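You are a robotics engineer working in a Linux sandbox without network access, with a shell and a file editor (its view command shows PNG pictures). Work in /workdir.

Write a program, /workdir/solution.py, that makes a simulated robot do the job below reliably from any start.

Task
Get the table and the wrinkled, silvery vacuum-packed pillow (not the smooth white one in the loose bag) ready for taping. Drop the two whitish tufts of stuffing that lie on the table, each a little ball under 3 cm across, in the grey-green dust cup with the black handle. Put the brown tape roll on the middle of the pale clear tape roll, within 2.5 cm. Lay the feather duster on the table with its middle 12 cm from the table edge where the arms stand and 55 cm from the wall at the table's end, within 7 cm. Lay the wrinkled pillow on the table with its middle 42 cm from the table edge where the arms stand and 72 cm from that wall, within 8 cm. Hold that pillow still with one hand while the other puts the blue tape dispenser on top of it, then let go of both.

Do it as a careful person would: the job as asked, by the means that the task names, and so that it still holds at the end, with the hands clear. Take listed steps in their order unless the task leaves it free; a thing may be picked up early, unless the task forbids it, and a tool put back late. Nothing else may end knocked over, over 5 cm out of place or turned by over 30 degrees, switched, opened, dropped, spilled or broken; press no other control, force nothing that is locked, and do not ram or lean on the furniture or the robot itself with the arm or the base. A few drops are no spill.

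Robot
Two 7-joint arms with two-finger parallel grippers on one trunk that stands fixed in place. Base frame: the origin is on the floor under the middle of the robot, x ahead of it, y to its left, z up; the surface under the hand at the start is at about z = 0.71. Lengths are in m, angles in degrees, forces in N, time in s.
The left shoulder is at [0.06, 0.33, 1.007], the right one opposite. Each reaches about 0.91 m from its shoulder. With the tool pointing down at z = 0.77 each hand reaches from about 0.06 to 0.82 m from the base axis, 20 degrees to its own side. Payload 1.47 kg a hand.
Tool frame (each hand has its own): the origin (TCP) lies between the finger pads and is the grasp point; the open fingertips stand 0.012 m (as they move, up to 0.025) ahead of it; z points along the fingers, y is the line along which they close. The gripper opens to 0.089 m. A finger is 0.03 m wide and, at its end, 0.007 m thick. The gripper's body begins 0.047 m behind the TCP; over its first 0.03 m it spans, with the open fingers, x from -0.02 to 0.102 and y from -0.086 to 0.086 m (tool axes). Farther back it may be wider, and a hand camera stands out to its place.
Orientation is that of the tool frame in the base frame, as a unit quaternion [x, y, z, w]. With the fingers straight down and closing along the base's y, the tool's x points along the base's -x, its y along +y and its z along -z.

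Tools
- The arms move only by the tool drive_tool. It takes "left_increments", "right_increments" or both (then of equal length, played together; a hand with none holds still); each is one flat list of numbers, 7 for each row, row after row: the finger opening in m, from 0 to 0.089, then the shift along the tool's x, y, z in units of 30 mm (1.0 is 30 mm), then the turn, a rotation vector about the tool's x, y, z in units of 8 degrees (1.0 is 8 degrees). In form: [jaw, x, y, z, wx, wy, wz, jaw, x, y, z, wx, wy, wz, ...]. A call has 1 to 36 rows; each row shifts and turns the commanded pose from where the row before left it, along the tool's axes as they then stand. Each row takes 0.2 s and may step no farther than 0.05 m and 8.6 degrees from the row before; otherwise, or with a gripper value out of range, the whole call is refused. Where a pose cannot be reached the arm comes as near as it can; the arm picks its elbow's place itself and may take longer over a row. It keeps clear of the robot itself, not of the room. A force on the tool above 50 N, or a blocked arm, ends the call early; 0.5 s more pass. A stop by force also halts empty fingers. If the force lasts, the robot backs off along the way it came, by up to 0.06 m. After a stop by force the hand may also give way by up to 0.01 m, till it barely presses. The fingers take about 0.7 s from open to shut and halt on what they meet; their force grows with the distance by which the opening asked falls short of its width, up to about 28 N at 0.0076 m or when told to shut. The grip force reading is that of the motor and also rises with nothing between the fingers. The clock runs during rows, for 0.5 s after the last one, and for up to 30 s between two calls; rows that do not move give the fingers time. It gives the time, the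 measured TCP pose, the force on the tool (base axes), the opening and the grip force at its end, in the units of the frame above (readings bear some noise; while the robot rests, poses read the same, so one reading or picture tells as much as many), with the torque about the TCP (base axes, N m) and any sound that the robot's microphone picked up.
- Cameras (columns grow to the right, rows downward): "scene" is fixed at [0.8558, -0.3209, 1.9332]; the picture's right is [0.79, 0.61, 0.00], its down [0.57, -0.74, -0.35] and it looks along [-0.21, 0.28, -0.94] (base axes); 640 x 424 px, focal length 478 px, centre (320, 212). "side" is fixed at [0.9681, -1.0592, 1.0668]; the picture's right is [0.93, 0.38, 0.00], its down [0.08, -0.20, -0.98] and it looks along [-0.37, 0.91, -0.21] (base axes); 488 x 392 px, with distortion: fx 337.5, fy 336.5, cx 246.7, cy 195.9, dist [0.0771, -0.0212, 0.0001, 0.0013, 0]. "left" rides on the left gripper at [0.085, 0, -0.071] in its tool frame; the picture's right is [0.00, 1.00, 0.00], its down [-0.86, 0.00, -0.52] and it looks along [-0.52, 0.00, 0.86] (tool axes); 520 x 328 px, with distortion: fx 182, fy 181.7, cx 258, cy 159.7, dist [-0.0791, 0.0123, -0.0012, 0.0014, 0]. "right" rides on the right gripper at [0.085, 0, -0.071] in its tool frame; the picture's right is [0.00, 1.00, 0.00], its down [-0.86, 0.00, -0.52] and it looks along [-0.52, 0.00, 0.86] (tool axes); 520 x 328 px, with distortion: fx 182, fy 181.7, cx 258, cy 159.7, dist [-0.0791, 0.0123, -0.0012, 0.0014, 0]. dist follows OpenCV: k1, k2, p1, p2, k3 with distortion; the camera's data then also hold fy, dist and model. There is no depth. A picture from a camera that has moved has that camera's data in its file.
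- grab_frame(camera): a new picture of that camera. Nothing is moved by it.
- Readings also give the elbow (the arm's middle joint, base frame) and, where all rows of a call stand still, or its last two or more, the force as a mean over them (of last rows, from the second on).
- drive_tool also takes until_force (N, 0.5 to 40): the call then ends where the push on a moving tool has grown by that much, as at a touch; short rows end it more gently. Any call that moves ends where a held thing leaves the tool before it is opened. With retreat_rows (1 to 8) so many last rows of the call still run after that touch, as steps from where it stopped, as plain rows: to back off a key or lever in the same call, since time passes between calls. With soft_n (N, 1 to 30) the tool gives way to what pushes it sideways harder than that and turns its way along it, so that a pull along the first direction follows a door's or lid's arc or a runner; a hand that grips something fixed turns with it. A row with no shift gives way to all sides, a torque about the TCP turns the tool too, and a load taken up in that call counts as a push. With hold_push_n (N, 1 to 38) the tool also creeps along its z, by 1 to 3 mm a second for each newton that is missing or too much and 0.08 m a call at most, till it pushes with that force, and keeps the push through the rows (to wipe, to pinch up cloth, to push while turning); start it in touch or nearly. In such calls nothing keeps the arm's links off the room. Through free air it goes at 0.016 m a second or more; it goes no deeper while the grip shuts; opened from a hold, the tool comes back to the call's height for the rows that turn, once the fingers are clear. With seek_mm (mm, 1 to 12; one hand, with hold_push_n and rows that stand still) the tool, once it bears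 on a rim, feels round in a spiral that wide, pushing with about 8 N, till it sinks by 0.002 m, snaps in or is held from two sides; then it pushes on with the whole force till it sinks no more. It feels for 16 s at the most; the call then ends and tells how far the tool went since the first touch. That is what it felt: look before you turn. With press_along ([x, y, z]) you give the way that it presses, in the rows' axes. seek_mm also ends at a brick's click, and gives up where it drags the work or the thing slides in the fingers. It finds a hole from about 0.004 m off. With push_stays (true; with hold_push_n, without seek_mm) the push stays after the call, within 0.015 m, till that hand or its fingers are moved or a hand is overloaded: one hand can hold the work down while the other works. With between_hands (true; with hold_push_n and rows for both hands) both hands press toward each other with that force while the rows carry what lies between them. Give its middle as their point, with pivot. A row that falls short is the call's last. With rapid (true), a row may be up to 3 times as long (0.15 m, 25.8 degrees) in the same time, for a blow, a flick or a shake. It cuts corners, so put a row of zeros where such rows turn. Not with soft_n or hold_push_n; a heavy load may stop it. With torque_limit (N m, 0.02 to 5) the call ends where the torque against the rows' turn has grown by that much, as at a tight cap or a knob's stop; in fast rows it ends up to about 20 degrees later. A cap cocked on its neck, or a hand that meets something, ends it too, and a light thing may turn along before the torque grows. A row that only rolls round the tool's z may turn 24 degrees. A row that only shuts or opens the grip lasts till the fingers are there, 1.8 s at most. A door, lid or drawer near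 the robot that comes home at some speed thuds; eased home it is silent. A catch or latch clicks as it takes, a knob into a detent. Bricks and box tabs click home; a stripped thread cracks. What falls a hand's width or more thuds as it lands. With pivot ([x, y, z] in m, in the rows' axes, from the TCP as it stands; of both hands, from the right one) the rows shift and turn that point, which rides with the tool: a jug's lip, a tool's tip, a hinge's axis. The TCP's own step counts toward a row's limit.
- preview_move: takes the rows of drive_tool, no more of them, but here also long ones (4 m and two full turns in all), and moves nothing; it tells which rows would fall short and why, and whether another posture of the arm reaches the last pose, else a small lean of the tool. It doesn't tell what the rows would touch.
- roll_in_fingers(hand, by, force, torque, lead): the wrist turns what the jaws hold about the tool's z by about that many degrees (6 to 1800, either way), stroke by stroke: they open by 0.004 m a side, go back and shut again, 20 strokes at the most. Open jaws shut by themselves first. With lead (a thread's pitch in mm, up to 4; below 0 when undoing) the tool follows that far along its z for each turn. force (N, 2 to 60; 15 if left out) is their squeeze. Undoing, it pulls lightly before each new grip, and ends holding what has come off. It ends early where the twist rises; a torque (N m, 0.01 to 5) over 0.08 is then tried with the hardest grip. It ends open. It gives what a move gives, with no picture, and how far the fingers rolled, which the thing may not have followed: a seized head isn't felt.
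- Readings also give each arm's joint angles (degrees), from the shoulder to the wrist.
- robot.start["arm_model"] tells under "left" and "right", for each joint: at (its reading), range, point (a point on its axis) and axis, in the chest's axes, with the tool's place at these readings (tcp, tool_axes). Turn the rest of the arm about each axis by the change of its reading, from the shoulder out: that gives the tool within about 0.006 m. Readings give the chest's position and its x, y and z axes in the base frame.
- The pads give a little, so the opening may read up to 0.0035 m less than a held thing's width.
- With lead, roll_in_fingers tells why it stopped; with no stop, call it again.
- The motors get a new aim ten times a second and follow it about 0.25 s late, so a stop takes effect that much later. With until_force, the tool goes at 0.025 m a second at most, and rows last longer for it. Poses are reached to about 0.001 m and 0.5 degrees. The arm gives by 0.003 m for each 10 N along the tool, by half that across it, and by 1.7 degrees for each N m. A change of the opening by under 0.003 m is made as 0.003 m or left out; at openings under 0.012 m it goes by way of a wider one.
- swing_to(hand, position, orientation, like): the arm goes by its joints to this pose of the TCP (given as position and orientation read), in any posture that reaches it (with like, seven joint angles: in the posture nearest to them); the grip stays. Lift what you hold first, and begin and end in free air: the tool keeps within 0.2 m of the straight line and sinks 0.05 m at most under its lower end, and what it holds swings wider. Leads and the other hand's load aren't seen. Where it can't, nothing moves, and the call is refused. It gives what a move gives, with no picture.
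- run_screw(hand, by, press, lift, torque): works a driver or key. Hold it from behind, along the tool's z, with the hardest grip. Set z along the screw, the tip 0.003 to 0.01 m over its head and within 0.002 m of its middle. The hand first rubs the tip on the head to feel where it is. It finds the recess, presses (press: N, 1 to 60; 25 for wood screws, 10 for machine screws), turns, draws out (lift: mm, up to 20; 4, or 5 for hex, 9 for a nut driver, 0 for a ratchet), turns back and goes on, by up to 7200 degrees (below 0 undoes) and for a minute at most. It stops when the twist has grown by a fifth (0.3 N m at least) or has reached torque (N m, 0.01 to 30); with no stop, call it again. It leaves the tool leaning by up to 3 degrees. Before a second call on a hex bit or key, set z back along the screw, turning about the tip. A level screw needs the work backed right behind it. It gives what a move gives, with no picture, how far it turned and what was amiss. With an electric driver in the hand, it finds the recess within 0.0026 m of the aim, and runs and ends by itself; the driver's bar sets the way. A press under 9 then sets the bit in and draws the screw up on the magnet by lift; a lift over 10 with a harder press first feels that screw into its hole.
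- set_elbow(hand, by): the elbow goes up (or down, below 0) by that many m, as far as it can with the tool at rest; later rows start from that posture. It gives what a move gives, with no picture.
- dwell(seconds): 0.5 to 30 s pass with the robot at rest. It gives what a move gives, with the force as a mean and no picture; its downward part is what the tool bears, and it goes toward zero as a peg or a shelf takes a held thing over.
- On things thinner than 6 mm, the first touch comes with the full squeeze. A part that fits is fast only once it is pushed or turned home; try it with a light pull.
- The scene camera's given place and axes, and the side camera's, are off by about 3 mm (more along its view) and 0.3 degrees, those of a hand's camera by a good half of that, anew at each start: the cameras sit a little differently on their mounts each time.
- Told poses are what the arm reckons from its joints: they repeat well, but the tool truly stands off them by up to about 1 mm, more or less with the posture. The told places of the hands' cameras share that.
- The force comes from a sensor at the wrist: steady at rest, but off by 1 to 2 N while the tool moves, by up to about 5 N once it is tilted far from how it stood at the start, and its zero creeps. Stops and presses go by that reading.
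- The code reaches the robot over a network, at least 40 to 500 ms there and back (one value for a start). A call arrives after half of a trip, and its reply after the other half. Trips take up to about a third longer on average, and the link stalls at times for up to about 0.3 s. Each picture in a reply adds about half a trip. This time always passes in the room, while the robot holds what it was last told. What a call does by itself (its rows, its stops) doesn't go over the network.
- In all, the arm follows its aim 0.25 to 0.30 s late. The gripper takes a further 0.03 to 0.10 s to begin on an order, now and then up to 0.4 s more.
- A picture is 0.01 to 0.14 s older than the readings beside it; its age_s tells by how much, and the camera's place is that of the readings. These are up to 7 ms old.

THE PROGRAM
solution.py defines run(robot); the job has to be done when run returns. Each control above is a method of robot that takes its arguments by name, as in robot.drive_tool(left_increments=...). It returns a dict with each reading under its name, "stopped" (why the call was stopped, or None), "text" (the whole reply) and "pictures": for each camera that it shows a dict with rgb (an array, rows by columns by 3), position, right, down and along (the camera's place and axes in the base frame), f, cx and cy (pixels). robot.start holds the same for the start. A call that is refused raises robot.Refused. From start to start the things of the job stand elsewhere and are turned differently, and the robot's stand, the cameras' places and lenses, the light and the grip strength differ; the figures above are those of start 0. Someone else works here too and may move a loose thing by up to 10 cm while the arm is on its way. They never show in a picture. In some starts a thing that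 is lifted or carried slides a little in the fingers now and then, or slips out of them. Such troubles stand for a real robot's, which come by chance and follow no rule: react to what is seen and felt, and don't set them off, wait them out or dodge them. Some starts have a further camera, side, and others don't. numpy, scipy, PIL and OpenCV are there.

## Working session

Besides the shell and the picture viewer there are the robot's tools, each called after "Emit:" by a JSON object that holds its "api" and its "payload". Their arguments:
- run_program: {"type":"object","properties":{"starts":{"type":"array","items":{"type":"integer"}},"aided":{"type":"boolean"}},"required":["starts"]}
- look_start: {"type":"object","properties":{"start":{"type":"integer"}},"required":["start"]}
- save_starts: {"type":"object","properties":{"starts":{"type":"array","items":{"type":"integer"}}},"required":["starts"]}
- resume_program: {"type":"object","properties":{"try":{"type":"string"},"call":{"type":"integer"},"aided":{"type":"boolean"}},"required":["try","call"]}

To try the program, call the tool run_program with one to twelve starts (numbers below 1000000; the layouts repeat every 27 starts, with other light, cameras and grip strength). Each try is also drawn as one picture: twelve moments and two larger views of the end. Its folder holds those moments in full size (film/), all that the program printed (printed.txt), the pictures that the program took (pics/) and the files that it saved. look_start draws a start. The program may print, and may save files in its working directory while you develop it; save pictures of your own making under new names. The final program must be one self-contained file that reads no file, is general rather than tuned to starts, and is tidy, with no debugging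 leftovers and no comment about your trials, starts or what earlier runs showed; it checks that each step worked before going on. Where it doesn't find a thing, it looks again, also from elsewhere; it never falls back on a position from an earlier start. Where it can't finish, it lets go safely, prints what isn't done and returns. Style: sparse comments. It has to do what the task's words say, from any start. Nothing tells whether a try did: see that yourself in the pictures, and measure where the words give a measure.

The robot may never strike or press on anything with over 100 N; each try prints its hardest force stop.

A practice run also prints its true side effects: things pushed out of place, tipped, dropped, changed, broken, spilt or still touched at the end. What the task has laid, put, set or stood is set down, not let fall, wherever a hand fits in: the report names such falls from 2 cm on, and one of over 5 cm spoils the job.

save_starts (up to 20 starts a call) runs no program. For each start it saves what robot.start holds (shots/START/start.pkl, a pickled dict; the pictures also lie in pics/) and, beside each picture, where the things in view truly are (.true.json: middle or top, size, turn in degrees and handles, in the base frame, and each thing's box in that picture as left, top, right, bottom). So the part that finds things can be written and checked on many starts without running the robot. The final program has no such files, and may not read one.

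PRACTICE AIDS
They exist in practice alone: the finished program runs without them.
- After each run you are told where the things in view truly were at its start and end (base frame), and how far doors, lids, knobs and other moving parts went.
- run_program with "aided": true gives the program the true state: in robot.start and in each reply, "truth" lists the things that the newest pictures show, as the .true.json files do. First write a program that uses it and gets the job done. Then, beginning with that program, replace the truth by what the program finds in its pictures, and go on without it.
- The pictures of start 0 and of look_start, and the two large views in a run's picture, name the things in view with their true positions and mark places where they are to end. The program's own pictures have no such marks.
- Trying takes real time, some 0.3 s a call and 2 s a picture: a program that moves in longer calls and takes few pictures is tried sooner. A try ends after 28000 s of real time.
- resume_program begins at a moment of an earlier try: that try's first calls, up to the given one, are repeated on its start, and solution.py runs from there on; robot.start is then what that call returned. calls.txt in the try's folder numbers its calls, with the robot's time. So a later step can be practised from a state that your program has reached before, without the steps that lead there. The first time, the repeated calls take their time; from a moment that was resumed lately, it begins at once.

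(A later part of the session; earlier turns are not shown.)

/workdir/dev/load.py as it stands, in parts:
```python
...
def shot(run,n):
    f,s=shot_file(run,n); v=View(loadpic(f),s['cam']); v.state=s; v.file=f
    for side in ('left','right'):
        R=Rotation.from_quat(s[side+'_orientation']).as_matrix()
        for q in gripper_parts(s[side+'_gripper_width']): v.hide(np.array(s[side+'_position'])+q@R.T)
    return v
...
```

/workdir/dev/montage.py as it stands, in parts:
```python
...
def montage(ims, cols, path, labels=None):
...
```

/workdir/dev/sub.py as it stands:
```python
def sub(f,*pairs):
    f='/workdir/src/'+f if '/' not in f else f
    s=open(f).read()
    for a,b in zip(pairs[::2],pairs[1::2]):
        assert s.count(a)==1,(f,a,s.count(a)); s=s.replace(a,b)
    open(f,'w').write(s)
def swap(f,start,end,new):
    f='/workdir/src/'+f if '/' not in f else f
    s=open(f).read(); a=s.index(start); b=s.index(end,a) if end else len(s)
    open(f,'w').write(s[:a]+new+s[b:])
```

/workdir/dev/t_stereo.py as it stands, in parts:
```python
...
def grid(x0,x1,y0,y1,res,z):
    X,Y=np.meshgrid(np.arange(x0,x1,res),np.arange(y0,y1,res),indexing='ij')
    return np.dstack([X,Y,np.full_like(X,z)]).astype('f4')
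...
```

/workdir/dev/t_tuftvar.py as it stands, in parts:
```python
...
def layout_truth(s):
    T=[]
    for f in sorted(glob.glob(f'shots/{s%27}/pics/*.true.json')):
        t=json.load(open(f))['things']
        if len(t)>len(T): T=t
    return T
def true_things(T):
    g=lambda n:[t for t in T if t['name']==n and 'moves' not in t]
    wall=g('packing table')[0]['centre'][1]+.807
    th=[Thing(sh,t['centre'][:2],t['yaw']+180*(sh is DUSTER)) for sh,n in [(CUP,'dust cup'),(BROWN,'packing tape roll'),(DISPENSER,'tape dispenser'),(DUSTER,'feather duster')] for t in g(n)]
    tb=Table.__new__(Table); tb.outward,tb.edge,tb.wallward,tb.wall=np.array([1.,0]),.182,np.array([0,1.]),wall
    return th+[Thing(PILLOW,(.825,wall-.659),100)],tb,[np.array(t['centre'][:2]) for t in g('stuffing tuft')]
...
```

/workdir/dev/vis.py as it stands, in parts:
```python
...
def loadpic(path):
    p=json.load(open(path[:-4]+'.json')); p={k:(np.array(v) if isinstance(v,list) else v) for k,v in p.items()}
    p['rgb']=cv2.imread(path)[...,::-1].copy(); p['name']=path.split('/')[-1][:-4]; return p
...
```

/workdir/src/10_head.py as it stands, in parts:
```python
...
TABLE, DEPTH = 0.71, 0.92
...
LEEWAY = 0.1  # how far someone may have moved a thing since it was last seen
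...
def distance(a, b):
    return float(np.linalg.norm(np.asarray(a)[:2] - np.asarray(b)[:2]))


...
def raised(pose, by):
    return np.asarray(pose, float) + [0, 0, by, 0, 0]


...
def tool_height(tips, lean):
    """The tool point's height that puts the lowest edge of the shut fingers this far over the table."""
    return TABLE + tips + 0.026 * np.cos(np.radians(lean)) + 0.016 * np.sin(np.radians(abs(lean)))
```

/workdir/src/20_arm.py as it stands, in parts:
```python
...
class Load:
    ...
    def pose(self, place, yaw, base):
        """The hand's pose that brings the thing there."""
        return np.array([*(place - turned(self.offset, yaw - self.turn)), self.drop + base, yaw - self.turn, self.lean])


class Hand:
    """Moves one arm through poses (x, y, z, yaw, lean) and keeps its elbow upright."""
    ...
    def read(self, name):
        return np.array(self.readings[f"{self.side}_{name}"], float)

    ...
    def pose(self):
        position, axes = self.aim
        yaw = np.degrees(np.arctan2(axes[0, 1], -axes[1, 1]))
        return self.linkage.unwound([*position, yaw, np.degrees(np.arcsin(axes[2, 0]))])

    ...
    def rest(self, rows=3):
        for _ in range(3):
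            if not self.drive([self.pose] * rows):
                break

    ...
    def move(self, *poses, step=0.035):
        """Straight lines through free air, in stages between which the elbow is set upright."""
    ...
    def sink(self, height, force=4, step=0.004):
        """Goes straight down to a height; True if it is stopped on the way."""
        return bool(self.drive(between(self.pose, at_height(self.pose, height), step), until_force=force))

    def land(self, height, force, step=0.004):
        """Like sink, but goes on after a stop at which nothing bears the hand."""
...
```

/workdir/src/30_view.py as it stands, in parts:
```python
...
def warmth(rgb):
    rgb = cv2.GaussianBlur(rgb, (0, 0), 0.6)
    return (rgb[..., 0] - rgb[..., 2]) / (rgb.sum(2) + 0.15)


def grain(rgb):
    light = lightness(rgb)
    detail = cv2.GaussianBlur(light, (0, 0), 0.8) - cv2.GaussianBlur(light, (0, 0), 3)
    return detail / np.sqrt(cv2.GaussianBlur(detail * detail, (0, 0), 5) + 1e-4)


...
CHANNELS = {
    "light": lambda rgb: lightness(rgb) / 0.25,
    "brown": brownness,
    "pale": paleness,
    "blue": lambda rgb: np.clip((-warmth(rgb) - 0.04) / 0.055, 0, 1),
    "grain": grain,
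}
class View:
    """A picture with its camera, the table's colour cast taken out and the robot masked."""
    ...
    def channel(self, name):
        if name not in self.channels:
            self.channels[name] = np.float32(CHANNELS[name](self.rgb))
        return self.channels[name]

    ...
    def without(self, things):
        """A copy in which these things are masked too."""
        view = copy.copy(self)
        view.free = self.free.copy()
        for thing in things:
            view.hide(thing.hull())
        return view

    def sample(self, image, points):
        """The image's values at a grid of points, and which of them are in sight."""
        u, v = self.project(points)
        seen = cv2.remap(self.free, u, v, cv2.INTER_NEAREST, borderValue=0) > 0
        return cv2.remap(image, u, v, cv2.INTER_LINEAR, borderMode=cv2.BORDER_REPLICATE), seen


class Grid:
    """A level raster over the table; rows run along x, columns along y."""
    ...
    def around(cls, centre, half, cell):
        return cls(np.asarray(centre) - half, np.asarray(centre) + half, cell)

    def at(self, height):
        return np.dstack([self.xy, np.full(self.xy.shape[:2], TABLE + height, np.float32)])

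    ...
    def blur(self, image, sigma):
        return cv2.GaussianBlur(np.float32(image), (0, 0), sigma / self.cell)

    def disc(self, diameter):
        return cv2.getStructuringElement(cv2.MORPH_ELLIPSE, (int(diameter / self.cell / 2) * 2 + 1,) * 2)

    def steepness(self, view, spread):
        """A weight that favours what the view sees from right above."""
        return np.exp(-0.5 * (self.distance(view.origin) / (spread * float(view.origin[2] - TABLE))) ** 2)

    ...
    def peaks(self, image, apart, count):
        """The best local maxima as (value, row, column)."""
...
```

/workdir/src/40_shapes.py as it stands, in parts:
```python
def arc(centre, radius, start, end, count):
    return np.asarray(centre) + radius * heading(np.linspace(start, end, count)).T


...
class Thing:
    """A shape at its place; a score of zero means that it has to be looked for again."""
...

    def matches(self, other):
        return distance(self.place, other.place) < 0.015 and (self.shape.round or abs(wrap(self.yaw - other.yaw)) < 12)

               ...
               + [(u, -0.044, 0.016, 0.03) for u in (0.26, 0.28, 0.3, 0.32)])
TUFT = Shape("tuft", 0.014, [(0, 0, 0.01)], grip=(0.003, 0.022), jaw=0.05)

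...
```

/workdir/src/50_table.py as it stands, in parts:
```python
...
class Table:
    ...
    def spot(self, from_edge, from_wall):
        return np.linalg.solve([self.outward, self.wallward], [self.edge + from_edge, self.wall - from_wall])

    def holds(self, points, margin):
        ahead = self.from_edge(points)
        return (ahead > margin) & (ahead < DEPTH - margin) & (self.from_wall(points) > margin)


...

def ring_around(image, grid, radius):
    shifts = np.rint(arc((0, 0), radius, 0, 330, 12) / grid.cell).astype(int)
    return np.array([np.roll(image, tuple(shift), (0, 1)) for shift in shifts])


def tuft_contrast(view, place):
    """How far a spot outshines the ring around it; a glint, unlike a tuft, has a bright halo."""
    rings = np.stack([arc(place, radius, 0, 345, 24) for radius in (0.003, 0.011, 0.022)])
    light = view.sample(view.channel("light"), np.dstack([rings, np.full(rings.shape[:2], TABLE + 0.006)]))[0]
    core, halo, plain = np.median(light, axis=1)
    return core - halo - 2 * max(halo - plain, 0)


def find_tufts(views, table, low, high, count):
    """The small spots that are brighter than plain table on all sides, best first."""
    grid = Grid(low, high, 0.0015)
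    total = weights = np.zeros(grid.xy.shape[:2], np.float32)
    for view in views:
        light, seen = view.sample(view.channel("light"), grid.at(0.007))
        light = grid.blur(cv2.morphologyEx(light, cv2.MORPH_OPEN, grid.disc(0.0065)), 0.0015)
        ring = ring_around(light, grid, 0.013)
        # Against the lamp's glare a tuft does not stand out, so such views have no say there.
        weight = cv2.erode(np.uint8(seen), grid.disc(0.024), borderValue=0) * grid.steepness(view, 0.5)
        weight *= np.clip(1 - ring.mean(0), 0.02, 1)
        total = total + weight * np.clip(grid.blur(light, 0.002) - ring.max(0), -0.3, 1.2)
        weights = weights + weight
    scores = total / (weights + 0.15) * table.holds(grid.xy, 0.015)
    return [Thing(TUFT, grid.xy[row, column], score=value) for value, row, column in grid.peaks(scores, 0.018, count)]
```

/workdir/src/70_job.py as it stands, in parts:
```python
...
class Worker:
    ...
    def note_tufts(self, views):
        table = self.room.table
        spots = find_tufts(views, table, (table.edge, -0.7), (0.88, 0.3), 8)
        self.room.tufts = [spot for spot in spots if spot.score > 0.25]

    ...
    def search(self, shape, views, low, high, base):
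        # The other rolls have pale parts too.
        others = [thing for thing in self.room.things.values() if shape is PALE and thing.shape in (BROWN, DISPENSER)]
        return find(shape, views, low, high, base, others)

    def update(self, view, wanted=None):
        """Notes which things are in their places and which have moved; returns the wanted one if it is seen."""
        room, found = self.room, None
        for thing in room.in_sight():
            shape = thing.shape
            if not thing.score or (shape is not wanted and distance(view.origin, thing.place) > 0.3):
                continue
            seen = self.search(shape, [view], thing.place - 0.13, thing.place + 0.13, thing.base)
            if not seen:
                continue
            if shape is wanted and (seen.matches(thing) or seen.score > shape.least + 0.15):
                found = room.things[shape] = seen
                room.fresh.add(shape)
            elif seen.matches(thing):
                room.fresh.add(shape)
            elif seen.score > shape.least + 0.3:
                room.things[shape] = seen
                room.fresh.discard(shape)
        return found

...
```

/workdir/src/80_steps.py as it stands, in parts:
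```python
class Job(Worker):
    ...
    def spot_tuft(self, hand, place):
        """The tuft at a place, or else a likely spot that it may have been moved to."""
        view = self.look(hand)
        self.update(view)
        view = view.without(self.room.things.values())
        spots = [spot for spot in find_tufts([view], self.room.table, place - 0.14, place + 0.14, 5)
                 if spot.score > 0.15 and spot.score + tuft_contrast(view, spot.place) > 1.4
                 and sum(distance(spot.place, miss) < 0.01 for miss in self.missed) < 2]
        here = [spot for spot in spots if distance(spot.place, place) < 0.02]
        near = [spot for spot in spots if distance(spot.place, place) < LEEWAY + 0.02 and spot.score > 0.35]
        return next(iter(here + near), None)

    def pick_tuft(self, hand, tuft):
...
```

View /workdir/view/a.png

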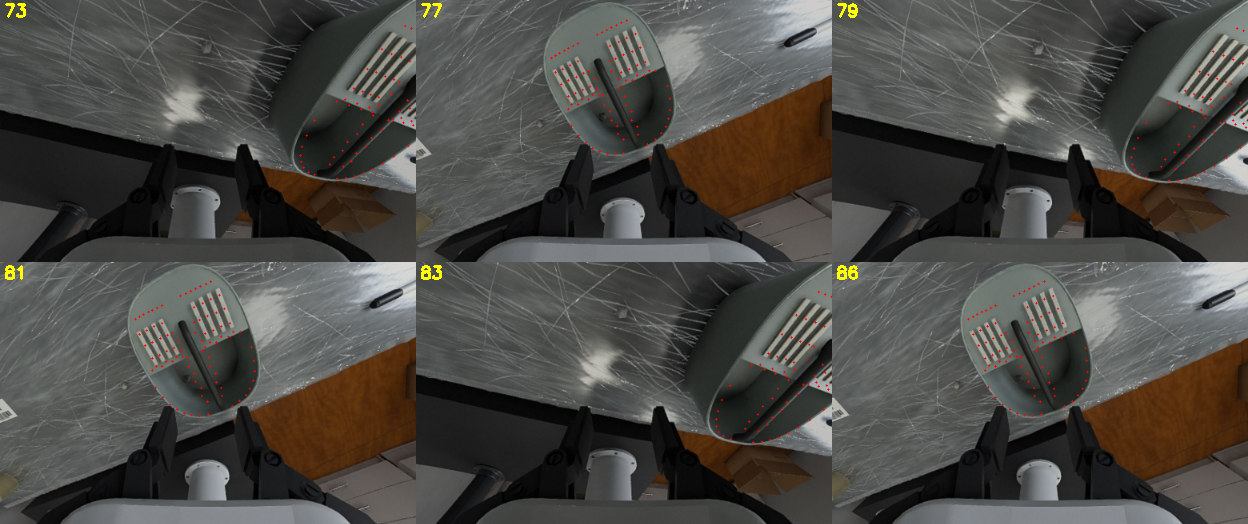

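```bash
cd /workdir; cat > dev/t_tuftclose.py <<'E'
exec(open('/workdir/dev/t_tuftvar.py').read().split("VAR=")[0])
def dense(view,grid,pre,k,hk,r=.011):
    light,seen=view.sample(view.channel('light'),grid.at(.006))
    if pre=='med': light=cv2.medianBlur(light,5)
    elif pre=='co': light=cv2.morphologyEx(cv2.morphologyEx(light,cv2.MORPH_CLOSE,grid.disc(.004)),cv2.MORPH_OPEN,grid.disc(.0065))
    elif pre=='op': light=cv2.morphologyEx(light,cv2.MORPH_OPEN,grid.disc(.0065))
    light=grid.blur(light,.0015)
    ring=np.sort(ring_around(light,grid,r),axis=0); far=np.median(ring_around(light,grid,.022),axis=0)
    s=grid.blur(light,.002)-ring[k]-hk*np.maximum(ring[6]-far,0)
    return s*cv2.erode(np.uint8(seen),grid.disc(.02),borderValue=0)
VAR=[('op',-1,0,.013),('op',-3,2),('med',-1,2),('med',-2,2),('med',-3,2),('med',-2,4),('co',-2,2),('no',-2,2),('no',-3,2),('med',-2,2,.013)]
import pickle
if not os.path.exists('/tmp/close.pkl') or len(sys.argv)>1:
  C=[]
  for f in sorted(sum((glob.glob(f'runs/{g}*/log.txt') for g in sys.argv[1:]),[])):
    run=f[:-8]; s=int(run.split('start')[1]); th,tb,tufts=true_things(layout_truth(s)); taken=[];last=None
    for l in open(f):
        if 'pick_tuft  -> True' in l: taken.append(last)
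        m=re.search(r'#(\d+) +spot_tuft R \[(.*?)\]',l)
        if m and not (run.endswith('016_start40') and int(m.group(1))>60):
            p=last=np.array(m.group(2).split(),float); v=shot(run,int(m.group(1))).without(th); v.channel('light'); v.rgb=None
            T=[q for q in tufts if all(distance(q,t)>.02 for t in taken)]
            C.append((run[5:]+'#'+m.group(1),{k:v.__dict__[k] for k in v.__dict__},p,T))
  pickle.dump(C,open('/tmp/close.pkl','wb'))
C=pickle.load(open('/tmp/close.pkl','rb')); print(len(C))
for var in VAR:
    R=[];F=[];G=[];E=[]
    for name,d,p,T in C:
        v=View.__new__(View); v.__dict__=d
        g=Grid.around(p,.14,.0015); sc=dense(v,g,*var)
        near=g.distance(p)<.015; s=np.where(near,sc,-9); i=np.unravel_index(s.argmax(),s.shape)
        t=[q for q in T if distance(q,p)<.012]
        if t: R.append((s.max(),name)); E.append(distance(g.xy[i],t[0]))
        else: F.append(s.max())
        m=g.distance(p)<.12
        for q in T: m&=g.distance(q)>.015
        G.append(sc[m].max())
    R.sort(); print(var,'real',len(R),[f'{a:.2f}' for a,b in R[:4]],R[0][1],'err %.1f'%(1000*max(E)),'| inplace false',len(F),np.percentile(F,[50,80,90,100]).round(2),'| far',np.percentile(G,[50,90,100]).round(2),flush=True)
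E
python3 dev/t_tuftclose.py 015 016 018
```

```text
169
('op', -1, 0, 0.013) real 87 ['-0.14', '-0.10', '0.06', '0.12'] 018_start40#293 err 20.2 | inplace false 82 [0.23 0.56 0.63 1.05] | far [0.54 0.81 1.51]
('op', -3, 2) real 87 ['0.40', '0.41', '0.44', '0.45'] 018_start40#533 err 22.3 | inplace false 82 [0.38 0.63 0.69 1.06] | far [0.53 0.93 1.49]
('med', -1, 2) real 87 ['-0.01', '0.00', '0.33', '0.36'] 018_start40#533 err 21.0 | inplace false 82 [0.15 0.39 0.47 0.82] | far [0.34 0.58 1.2 ]
('med', -2, 2) real 87 ['0.29', '0.34', '0.48', '0.57'] 018_start40#533 err 8.5 | inplace false 82 [0.4  0.61 0.65 0.88] | far [0.58 0.79 1.33]
('med', -3, 2) real 87 ['0.50', '0.60', '0.65', '0.71'] 018_start40#533 err 21.5 | inplace false 82 [0.5  0.76 0.81 1.01] | far [0.73 0.98 1.38]
('med', -2, 4) real 87 ['0.29', '0.34', '0.43', '0.57'] 018_start40#533 err 8.5 | inplace false 82 [0.38 0.6  0.64 0.88] | far [0.57 0.76 1.33]
('co', -2, 2) real 87 ['0.25', '0.28', '0.55', '0.55'] 018_start40#590 err 19.6 | inplace false 82 [0.33 0.53 0.68 0.9 ] | far [0.57 0.81 1.29]
('no', -2, 2) real 87 ['0.38', '0.46', '0.60', '0.65'] 018_start40#533 err 22.0 | inplace false 82 [0.49 0.69 0.75 1.44] | far [0.62 0.88 1.51]
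('no', -3, 2) real 87 ['0.63', '0.65', '0.65', '0.65'] 018_start40#590 err 22.3 | inplace false 82 [0.64 0.86 0.99 1.48] | far [0.79 1.2  1.64]
('med', -2, 2, 0.013) real 87 ['0.30', '0.34', '0.55', '0.55'] 018_start40#590 err 22.1 | inplace false 82 [0.43 0.67 0.7  1.1 ] | far [0.61 0.85 1.62]
```

```bash
cd /workdir; cat > /tmp/d.py <<'E'
import sys; sys.argv=sys.argv[:1]
exec(open('/workdir/dev/t_tuftclose.py').read().split("for var in VAR")[0])
R=[]
for name,d,p,T in C:
    v=View.__new__(View); v.__dict__=d; t=[q for q in T if distance(q,p)<.012]
    if t:
        g=Grid.around(p,.04,.0015); sc=dense(v,g,'med',-2,2); R.append((sc[g.distance(t[0])<.007].max(),name,v,t[0]))
R.sort(key=lambda r:r[0]); ims=[];labs=[]
for s,name,v,p in R[:14]:
    g=Grid.around(p,.04,.0005); ims.append(v.sample(cv2.imread(v.file),g.at(.007))[0]); labs.append(f'{name[9:]} {s:.2f}'); print(name,round(s,2),round(distance(v.origin,p),3),round(v.origin[2]-TABLE,2),end='; ')
montage(ims,7,'/workdir/view/a.png',labs)
E
python3 /tmp/d.py
```

```text
169
018_start40#533 0.2 0.005 0.24; 018_start40#590 0.29 0.004 0.24; 018_start41#78 0.34 0.013 0.24; 016_start41#154 0.55 0.011 0.19; 018_start41#88 0.59 0.011 0.24; 018_start40#293 0.78 0.011 0.24; 016_start46#53 0.82 0.012 0.19; 018_start40#248 0.85 0.011 0.24; 018_start51#85 0.87 0.009 0.24; 018_start40#77 0.87 0.012 0.24; 015_start4#70 0.9 0.042 0.23; 018_start42#234 0.99 0.01 0.24; 018_start42#73 1.0 0.007 0.24; 018_start42#222 1.05 0.011 0.24; 
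```

View /workdir/view/a.png

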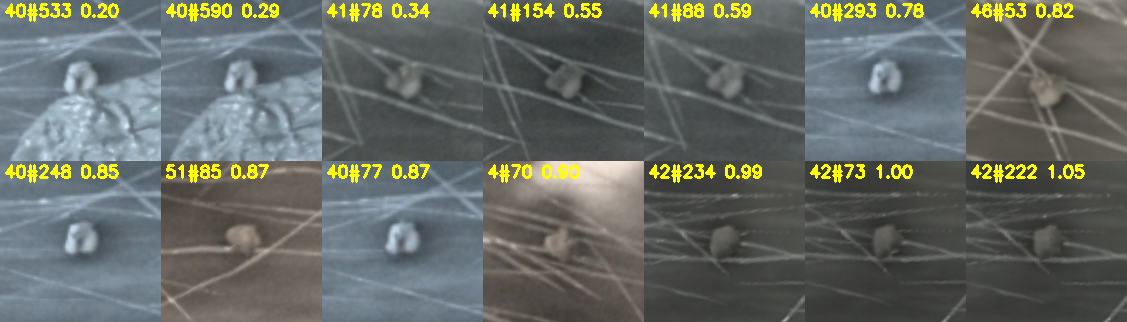

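```bash
cd /workdir; cat > /tmp/d.py <<'E'
import sys; sys.argv=sys.argv[:1]
exec(open('/workdir/dev/t_tuftclose.py').read().split("for var in VAR")[0])
R=[];F=[]
for name,d,p,T in C:
    if name.startswith('018_start40') and int(name.split('#')[1])>500: continue
    v=View.__new__(View); v.__dict__=d; v.rgb=View(loadpic(v.file),'right').rgb
    g=Grid.around(p,.14,.0015); sc=dense(v,g,'med',-3,2)
    fs=[]
    for ch in (warmth(v.rgb),(v.rgb[...,0]-v.rgb[...,1])/(v.rgb.sum(2)+.15)):
        w=g.blur(v.sample(np.float32(ch),g.at(.006))[0],.003); fs.append(w-np.median(ring_around(w,g,.014),axis=0))
    for val,r,c in g.peaks(sc,.018,6):
        q=g.xy[r,c]
        if distance(q,p)<.12 and val>.4: (R if any(distance(q,t)<.009 for t in T) else F).append((val,fs[0][r,c],fs[1][r,c],distance(q,v.origin)/(v.origin[2]-TABLE)))
R=np.array(R);F=np.array(F); np.set_printoptions(precision=3,suppress=True)
print(len(R),len(F)); print(np.percentile(R,[0,5,25,50,100],axis=0)); print(np.percentile(F,[0,50,90,97,100],axis=0))
im=np.full((400,800,3),255,np.uint8)
for k in (0,1):
  for A,col in((F,(0,0,255)),(R,(0,150,0))):
    for a in A: cv2.circle(im,(int(400*k+a[0]*160),int(280-a[1+k]*5000)),2,col,-1)
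cv2.line(im,(0,280),(800,280),(0,0,0)); cv2.imwrite('view/a.png',im)
E
python3 /tmp/d.py
```

```text
169
93 500
[[0.65  0.002 0.004 0.019]
 [0.862 0.006 0.004 0.027]
 [1.165 0.009 0.006 0.041]
 [1.304 0.01  0.007 0.051]
 [2.128 0.017 0.012 0.329]]
[[ 0.401 -0.128 -0.079  0.018]
 [ 0.576 -0.001  0.001  0.336]
 [ 0.809  0.002  0.003  0.524]
 [ 0.995  0.004  0.004  0.616]
 [ 1.38   0.074  0.063  0.878]]
```

View /workdir/view/a.png

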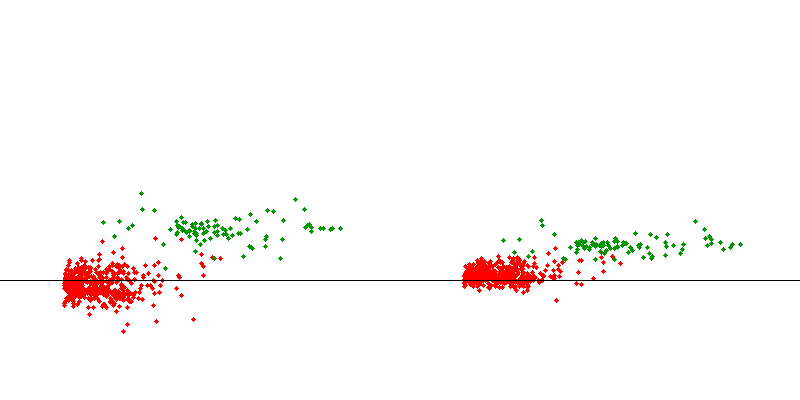

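```bash
cd /workdir; cat > dev/t_tuft2.py <<'E'
exec(open('/workdir/dev/t_tuftvar.py').read().split("VAR=")[0])
import pickle
CHANNELS['tint']=lambda rgb:(2*rgb[...,0]-rgb[...,1]-rgb[...,2])/(rgb.sum(2)+.15)/.016
def maps(view,grid):
    points=grid.at(.006)
    light,seen=view.sample(view.channel('light'),points)
    light=grid.blur(cv2.medianBlur(light,5),.0015)
    ring=np.sort(ring_around(light,grid,.012),axis=0); far=ring_around(light,grid,.022).mean(0)
    tint=grid.blur(view.sample(view.channel('tint'),points)[0],.003); tr=np.sort(ring_around(tint,grid,.014),axis=0)
    weight=cv2.erode(np.uint8(seen),grid.disc(.024),borderValue=0)*grid.steepness(view,.5)*np.clip(1-ring.mean(0),.02,1)
    return dict(w=weight,core=grid.blur(light,.002),r1=ring[-1],r2=ring[-2],r3=ring[-3],halo=np.maximum(ring[6]-far,0),t=tint-tr[6],t3=tint-tr[-3])
c=lambda x,a=-.3,b=1.2:np.clip(x,a,b)
VAR={'r1':lambda m:c(m['core']-m['r1']),
 'r2h+t':lambda m:(c(m['core']-m['r2']-2*m['halo'])+c(m['t']))/2,
 'r2+t3':lambda m:(c(m['core']-m['r2'])+c(m['t3']*1.3))/2,
 'r2h+t3':lambda m:(c(m['core']-m['r2']-2*m['halo'])+c(m['t3']*1.3))/2,
 'r3h+t3':lambda m:(c(m['core']-m['r3']-2*m['halo'])+c(m['t3']*1.3))/2,
 'r1+t3':lambda m:(c(m['core']-m['r1'])+c(m['t3']*1.3))/2,
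 'min':lambda m:c(np.minimum(m['core']-m['r3'],m['t']*1.3)),
 't3':lambda m:c(m['t3']*1.3)}
def fused(views,grid):
    tot={k:0 for k in VAR}; W=0
    for v in views:
        m=maps(v,grid); W=W+m['w']
        for k,f in VAR.items(): tot[k]=tot[k]+m['w']*f(m)
    return {k:t/(W+.15) for k,t in tot.items()}
if sys.argv[1]=='close':
    C=pickle.load(open('/tmp/close.pkl','rb')); S={k:([],[],[],[]) for k in VAR}
    for name,d,p,T in C:
        if name.startswith('018_start40') and int(name.split('#')[1])>500: continue
        v=View.__new__(View); v.__dict__=d; v.rgb=View(loadpic(v.file),'right').rgb; g=Grid.around(p,.14,.0015)
        for k,sc in fused([v],g).items():
            R,F,G,E=S[k]; s=np.where(g.distance(p)<.015,sc,-9); i=np.unravel_index(s.argmax(),s.shape); t=[q for q in T if distance(q,p)<.012]
            if t: R.append(s.max()); E.append(distance(g.xy[i],t[0]))
            else: F.append(s.max())
            m=g.distance(p)<.12
            for q in T: m&=g.distance(q)>.02
            G.append(sc[m].max())
    for k,(R,F,G,E) in S.items(): print(f'{k:7}',np.sort(R)[:5].round(2),np.median(R).round(2),'err %.1f'%(1000*max(E)),'| inplace false',np.percentile(F,[50,90,100]).round(2),'| far',np.percentile(G,[50,90,100]).round(2))
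else:
    S={k:[] for k in VAR}
    for run in sorted(glob.glob('runs/01[3568]_*')):
        s=int(run.split('start')[1]); th,tb,tufts=true_things(layout_truth(s)); log=json.load(open(run+'/log.json'))
        g=Grid((.182,-.7),(.88,.3),.0015); V=[shot(run,x['n']).without(th) for x in log['shots'][:17]]
        for k,sc in fused(V,g).items():
            P=[(a,g.xy[r,c_]) for a,r,c_ in g.peaks(sc*tb.holds(g.xy,.015),.018,12)]
            fa=[a for a,q in P if all(distance(q,t)>.015 for t in tufts)]
            S[k].append([min(sc[g.distance(t)<.012].max() for t in tufts),fa[0],fa[2]])
    for k,A in S.items(): A=np.array(A); print(f'{k:7} true',np.sort(A[:,0])[:5].round(2),np.median(A[:,0]).round(2),'false1',np.percentile(A[:,1],[50,100]).round(2),'false3',np.percentile(A[:,2],[50,100]).round(2),'top2',(A[:,0]>A[:,1]).mean().round(2))
E
python3 dev/t_tuft2.py survey > /tmp/s.txt & python3 dev/t_tuft2.py close; wait; cat /tmp/s.txt
```

```text
r1      [0.51 0.56 0.58 0.59 0.59] 0.91 err 7.1 | inplace false [0.23 0.51 1.04] | far [0.36 0.52 1.04]
r2h+t   [0.61 0.72 0.73 0.78 0.8 ] 0.97 err 7.1 | inplace false [0.22 0.41 0.61] | far [0.26 0.44 0.69]
r2+t3   [0.58 0.73 0.74 0.76 0.82] 1.02 err 7.1 | inplace false [0.2  0.42 0.65] | far [0.27 0.45 0.65]
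r2h+t3  [0.58 0.73 0.74 0.76 0.78] 1.02 err 7.1 | inplace false [0.15 0.4  0.65] | far [0.22 0.41 0.65]
r3h+t3  [0.61 0.78 0.8  0.82 0.82] 1.03 err 7.1 | inplace false [0.21 0.48 0.73] | far [0.28 0.51 0.73]
r1+t3   [0.55 0.57 0.62 0.7  0.74] 0.91 err 7.1 | inplace false [0.11 0.33 0.6 ] | far [0.22 0.39 0.6 ]
min     [0.65 0.68 0.73 0.74 0.78] 1.04 err 7.1 | inplace false [0.17 0.42 0.63] | far [0.33 0.5  0.96]
t3      [0.62 0.65 0.8  0.82 0.84] 1.04 err 9.2 | inplace false [0.18 0.39 0.92] | far [0.37 0.95 1.04]
r1      true [0.27 0.28 0.3  0.38 0.4 ] 0.64 false1 [0.41 0.64] false3 [0.31 0.55] top2 0.86
r2h+t   true [0.3  0.52 0.53 0.53 0.58] 0.75 false1 [0.36 0.61] false3 [0.29 0.45] top2 1.0
r2+t3   true [0.23 0.48 0.54 0.59 0.64] 0.77 false1 [0.38 0.61] false3 [0.27 0.47] top2 0.95
r2h+t3  true [0.22 0.48 0.54 0.58 0.58] 0.76 false1 [0.33 0.61] false3 [0.25 0.42] top2 1.0
r3h+t3  true [0.31 0.55 0.59 0.59 0.63] 0.8 false1 [0.39 0.66] false3 [0.29 0.53] top2 1.0
r1+t3   true [0.2  0.38 0.48 0.52 0.58] 0.72 false1 [0.32 0.54] false3 [0.24 0.4 ] top2 0.95
min     true [0.26 0.39 0.44 0.52 0.54] 0.73 false1 [0.48 0.74] false3 [0.3  0.54] top2 0.86
t3      true [0.22 0.53 0.64 0.67 0.85] 0.99 false1 [0.64 0.89] false3 [0.5  0.78] top2 0.82
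```

```bash
cd /workdir; cat > /tmp/p.py <<'E'
exec(open('/workdir/dev/sub.py').read())
sub('30_view.py','''def grain(rgb):''','''def redness(rgb):
    return (2 * rgb[..., 0] - rgb[..., 1] - rgb[..., 2]) / (rgb.sum(2) + 0.15)


def grain(rgb):''','''    "grain": grain,''','''    "tint": lambda rgb: redness(rgb) / 0.016,
    "grain": grain,''')
swap('50_table.py','def ring_around',None,'''def ring_around(image, grid, radius):
    """For each cell, the twelve values on a ring around it, least first."""
    shifts = np.rint(arc((0, 0), radius, 0, 330, 12) / grid.cell).astype(int)
    return np.sort([np.roll(image, tuple(shift), (0, 1)) for shift in shifts], axis=0)


def find_tufts(views, table, low, high, count):
    """The small spots that are brighter and creamier than the table on all sides, best first."""
    grid = Grid(low, high, 0.0015)
    points = grid.at(0.006)
    total = weights = np.zeros(grid.xy.shape[:2], np.float32)
    for view in views:
        light, seen = view.sample(view.channel("light"), points)
        light = grid.blur(cv2.medianBlur(light, 5), 0.0015)
        tint = grid.blur(view.sample(view.channel("tint"), points)[0], 0.003)
        ring = ring_around(light, grid, 0.012)
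        # A glint, unlike a tuft, has a bright halo.
        halo = np.maximum(ring[6] - ring_around(light, grid, 0.022).mean(0), 0)
        signs = grid.blur(light, 0.002) - ring[-2] - 2 * halo, tint - ring_around(tint, grid, 0.014)[6]
        # Against the lamp's glare a tuft does not stand out, so such views have no say there.
        weight = cv2.erode(np.uint8(seen), grid.disc(0.024), borderValue=0) * grid.steepness(view, 0.5)
        weight *= np.clip(1 - ring.mean(0), 0.02, 1)
        total, weights = total + weight * np.clip(signs, -0.3, 1.2).mean(0), weights + weight
    scores = total / (weights + 0.15) * table.holds(grid.xy, 0.015)
    tufts = []
    for value, row, column in grid.peaks(scores, 0.018, count):
        mass = np.maximum(scores - 0.4 * value, 1e-9) * (grid.distance(grid.xy[row, column]) < 0.011)
        tufts.append(Thing(TUFT, np.tensordot(mass, grid.xy, 2) / mass.sum(), score=value))
    return tufts
''')
sub('40_shapes.py','[(0, 0, 0.01)], grip','[(0, 0, 0.01)], least=0.45, grip')
sub('80_steps.py','''                 if spot.score > 0.15 and spot.score + tuft_contrast(view, spot.place) > 1.4
                 and sum(distance(spot.place, miss) < 0.01 for miss in self.missed) < 2]
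        here = [spot for spot in spots if distance(spot.place, place) < 0.02]
        near = [spot for spot in spots if distance(spot.place, place) < LEEWAY + 0.02 and spot.score > 0.35]
        return next(iter(here + near), None)
''','''                 if spot.score > TUFT.least and distance(spot.place, place) < LEEWAY + 0.02
                 and sum(distance(spot.place, miss) < 0.01 for miss in self.missed) < 2]
        return max(spots, key=lambda spot: spot.score + 0.3 * (distance(spot.place, place) < 0.02), default=None)
''')
sub('70_job.py','''            elif seen.matches(thing):
                room.fresh.add(shape)
            elif seen.score > shape.least + 0.3:
                room.things[shape] = seen
                room.fresh.discard(shape)
''','''            elif seen.matches(thing, 0.025):
                room.fresh.add(shape)
            elif seen.score > shape.least + 0.3 and shape not in room.fresh:
                room.things[shape] = seen
''','spot.score > 0.25]','spot.score > 0.28]')
sub('40_shapes.py','''    def matches(self, other):
        return distance(self.place, other.place) < 0.015 and''','''    def matches(self, other, within=0.015):
        return distance(self.place, other.place) < within and''')
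E
python3 /tmp/p.py; cat > /tmp/d.py <<'E'
exec(open('/workdir/dev/t_tuftvar.py').read().split("VAR=")[0])
import pickle
class T0:
    def holds(s,p,m): return 1
E=[]
for name,d,p,T in pickle.load(open('/tmp/close.pkl','rb')):
    t=[q for q in T if distance(q,p)<.012]
    if t:
        v=View.__new__(View); v.__dict__=d; v.rgb=View(loadpic(v.file),'right').rgb
        f=min(find_tufts([v],T0(),p-.14,p+.14,5),key=lambda f:distance(f.place,p)); E.append((distance(f.place,t[0])*1000,f.score))
print(np.percentile(E,[0,50,90,100],axis=0).round(2))
E
python3 /tmp/d.py
cat src/10_head.py src/20_arm.py src/30_view.py src/40_shapes.py > solution.py; cat >> solution.py <<'E'
def run(robot):
    st=dict(robot.start); h=Hand(robot,'right',st); h.jaw=.05
    h.move(raised(h.pose,.03),step=.01)
    for jaw,lean in [(.04,0),(.04,-10),(.04,-20),(.04,12),(.04,24),(.04,36),(.0,0),(.02,0),(.03,0),(.05,0)]:
        p=np.array([.62,-.36,tool_height(.02,lean),0,lean]); h.jaw=jaw; h.move(p); h.rest(); f=h.upward_force
        h.sink(tool_height(.003,lean)); t0=st['time']
        r=h.land(tool_height(-.006,lean),2.5,.001)
        tips=(h.read('position')[2]-tool_height(0,lean))*1000
        print(jaw,lean,r,'tips %.1f aim %.1f F %.1f -> zero %.1f'%(tips,(h.pose[2]-tool_height(0,lean))*1000,h.upward_force-f,tips+(h.upward_force-f)*.3),round(st['time']-t0,1))
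        h.move(raised(h.pose,.02),step=.01)
E
```

```text
[[0.41 0.53]
 [1.8  0.97]
 [5.55 1.04]
 [7.61 1.04]]
```

Emit:
{"api": "resume_program", "payload": {"try": "018_start41", "call": 52}}

```text
start 41: the program ran to its end; ended at 267 s after 121 calls; force stops 0; side effects: none; picture: runs/019_start41/film.png
truly, at the start (base frame, m): stuffing tuft middle [0.403, -0.047, 0.715], turned 96.0 degrees; dust cup middle [0.412, -0.313, 0.771], turned -6.0 degrees; stuffing tuft middle [0.539, -0.299, 0.715], turned 73.0 degrees; packing tape roll middle [0.455, 0.532, 0.734], turned 102.0 degrees; packing tape roll middle [0.268, 0.504, 0.734], turned -84.0 degrees; feather duster middle [0.93, 0.486, 0.727], turned -170.0 degrees; packing table back strip top [0.315, -0.15, 0.71], turned 90.0 degrees; vacuum-packed pillow middle [0.82, 0.041, 0.74]; packing table middle [0.64, -0.107, 0.355], turned 90.0 degrees; tape dispenser middle [0.564, 0.387, 0.74], turned -75.0 degrees; tape brake middle [0.519, 0.414, 0.74], turned to -0.0 degrees (shut 0.0, open 2.0); packing tape roll middle [0.533, 0.377, 0.74], turned to 0.0 degrees (shut 0.0, open 360.0); shipping label middle [0.5, 0.24, 0.71], turned -98.0 degrees
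truly, at the end (base frame, m): stuffing tuft middle [0.403, -0.047, 0.715], turned 96.0 degrees; dust cup middle [0.412, -0.313, 0.771], turned -6.0 degrees; stuffing tuft middle [0.539, -0.299, 0.715], turned 73.0 degrees; packing tape roll middle [0.455, 0.532, 0.734], turned 102.0 degrees; packing tape roll middle [0.268, 0.504, 0.734], turned -84.0 degrees; feather duster middle [0.93, 0.486, 0.727], turned -170.0 degrees; packing table back strip top [0.315, -0.15, 0.71], turned 90.0 degrees; vacuum-packed pillow middle [0.82, 0.041, 0.74]; packing table middle [0.64, -0.107, 0.355], turned 90.0 degrees; tape dispenser middle [0.564, 0.387, 0.74], turned -75.0 degrees; packing tape roll middle [0.533, 0.377, 0.74], turned to 0.0 degrees (shut 0.0, open 360.0); tape brake middle [0.519, 0.414, 0.74], turned to -0.0 degrees (shut 0.0, open 2.0); pillow middle [0.704, -0.696, 0.752]; shipping label middle [0.5, 0.24, 0.71], turned -98.0 degrees; clear packing bag middle [0.771, -0.7, 0.738]
truly, parts that move: tape brake turns from 0 (shut) to 2 (open) degrees: -0 at the start, -0 to -0 on the way, -0 at the end; packing tape roll turns from 0 (shut) to 360 (open) degrees: 0 at the start, 0 to 0 on the way, 0 at the end
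0.04 0 True tips -1.6 aim -1.4 F 0.3 -> zero -1.5 11.8
0.04 -10 True tips -1.9 aim -1.9 F 0.4 -> zero -1.8 11.9
0.04 -20 True tips -2.0 aim -2.0 F 0.2 -> zero -1.9 11.9
0.04 12 True tips -1.5 aim -1.4 F -0.1 -> zero -1.5 12.0
0.04 24 True tips -1.5 aim -1.5 F 0.5 -> zero -1.3 11.8
0.04 36 True tips -1.5 aim -1.5 F 0.0 -> zero -1.5 12.1
0.0 0 True tips -1.4 aim -1.4 F -0.1 -> zero -1.4 11.7
0.02 0 True tips -0.4 aim -0.4 F 0.0 -> zero -0.4 11.7
0.03 0 True tips -0.6 aim -0.8 F 0.0 -> zero -0.6 11.4
0.05 0 True tips -2.6 aim -2.8 F 0.4 -> zero -2.5 12.0
```

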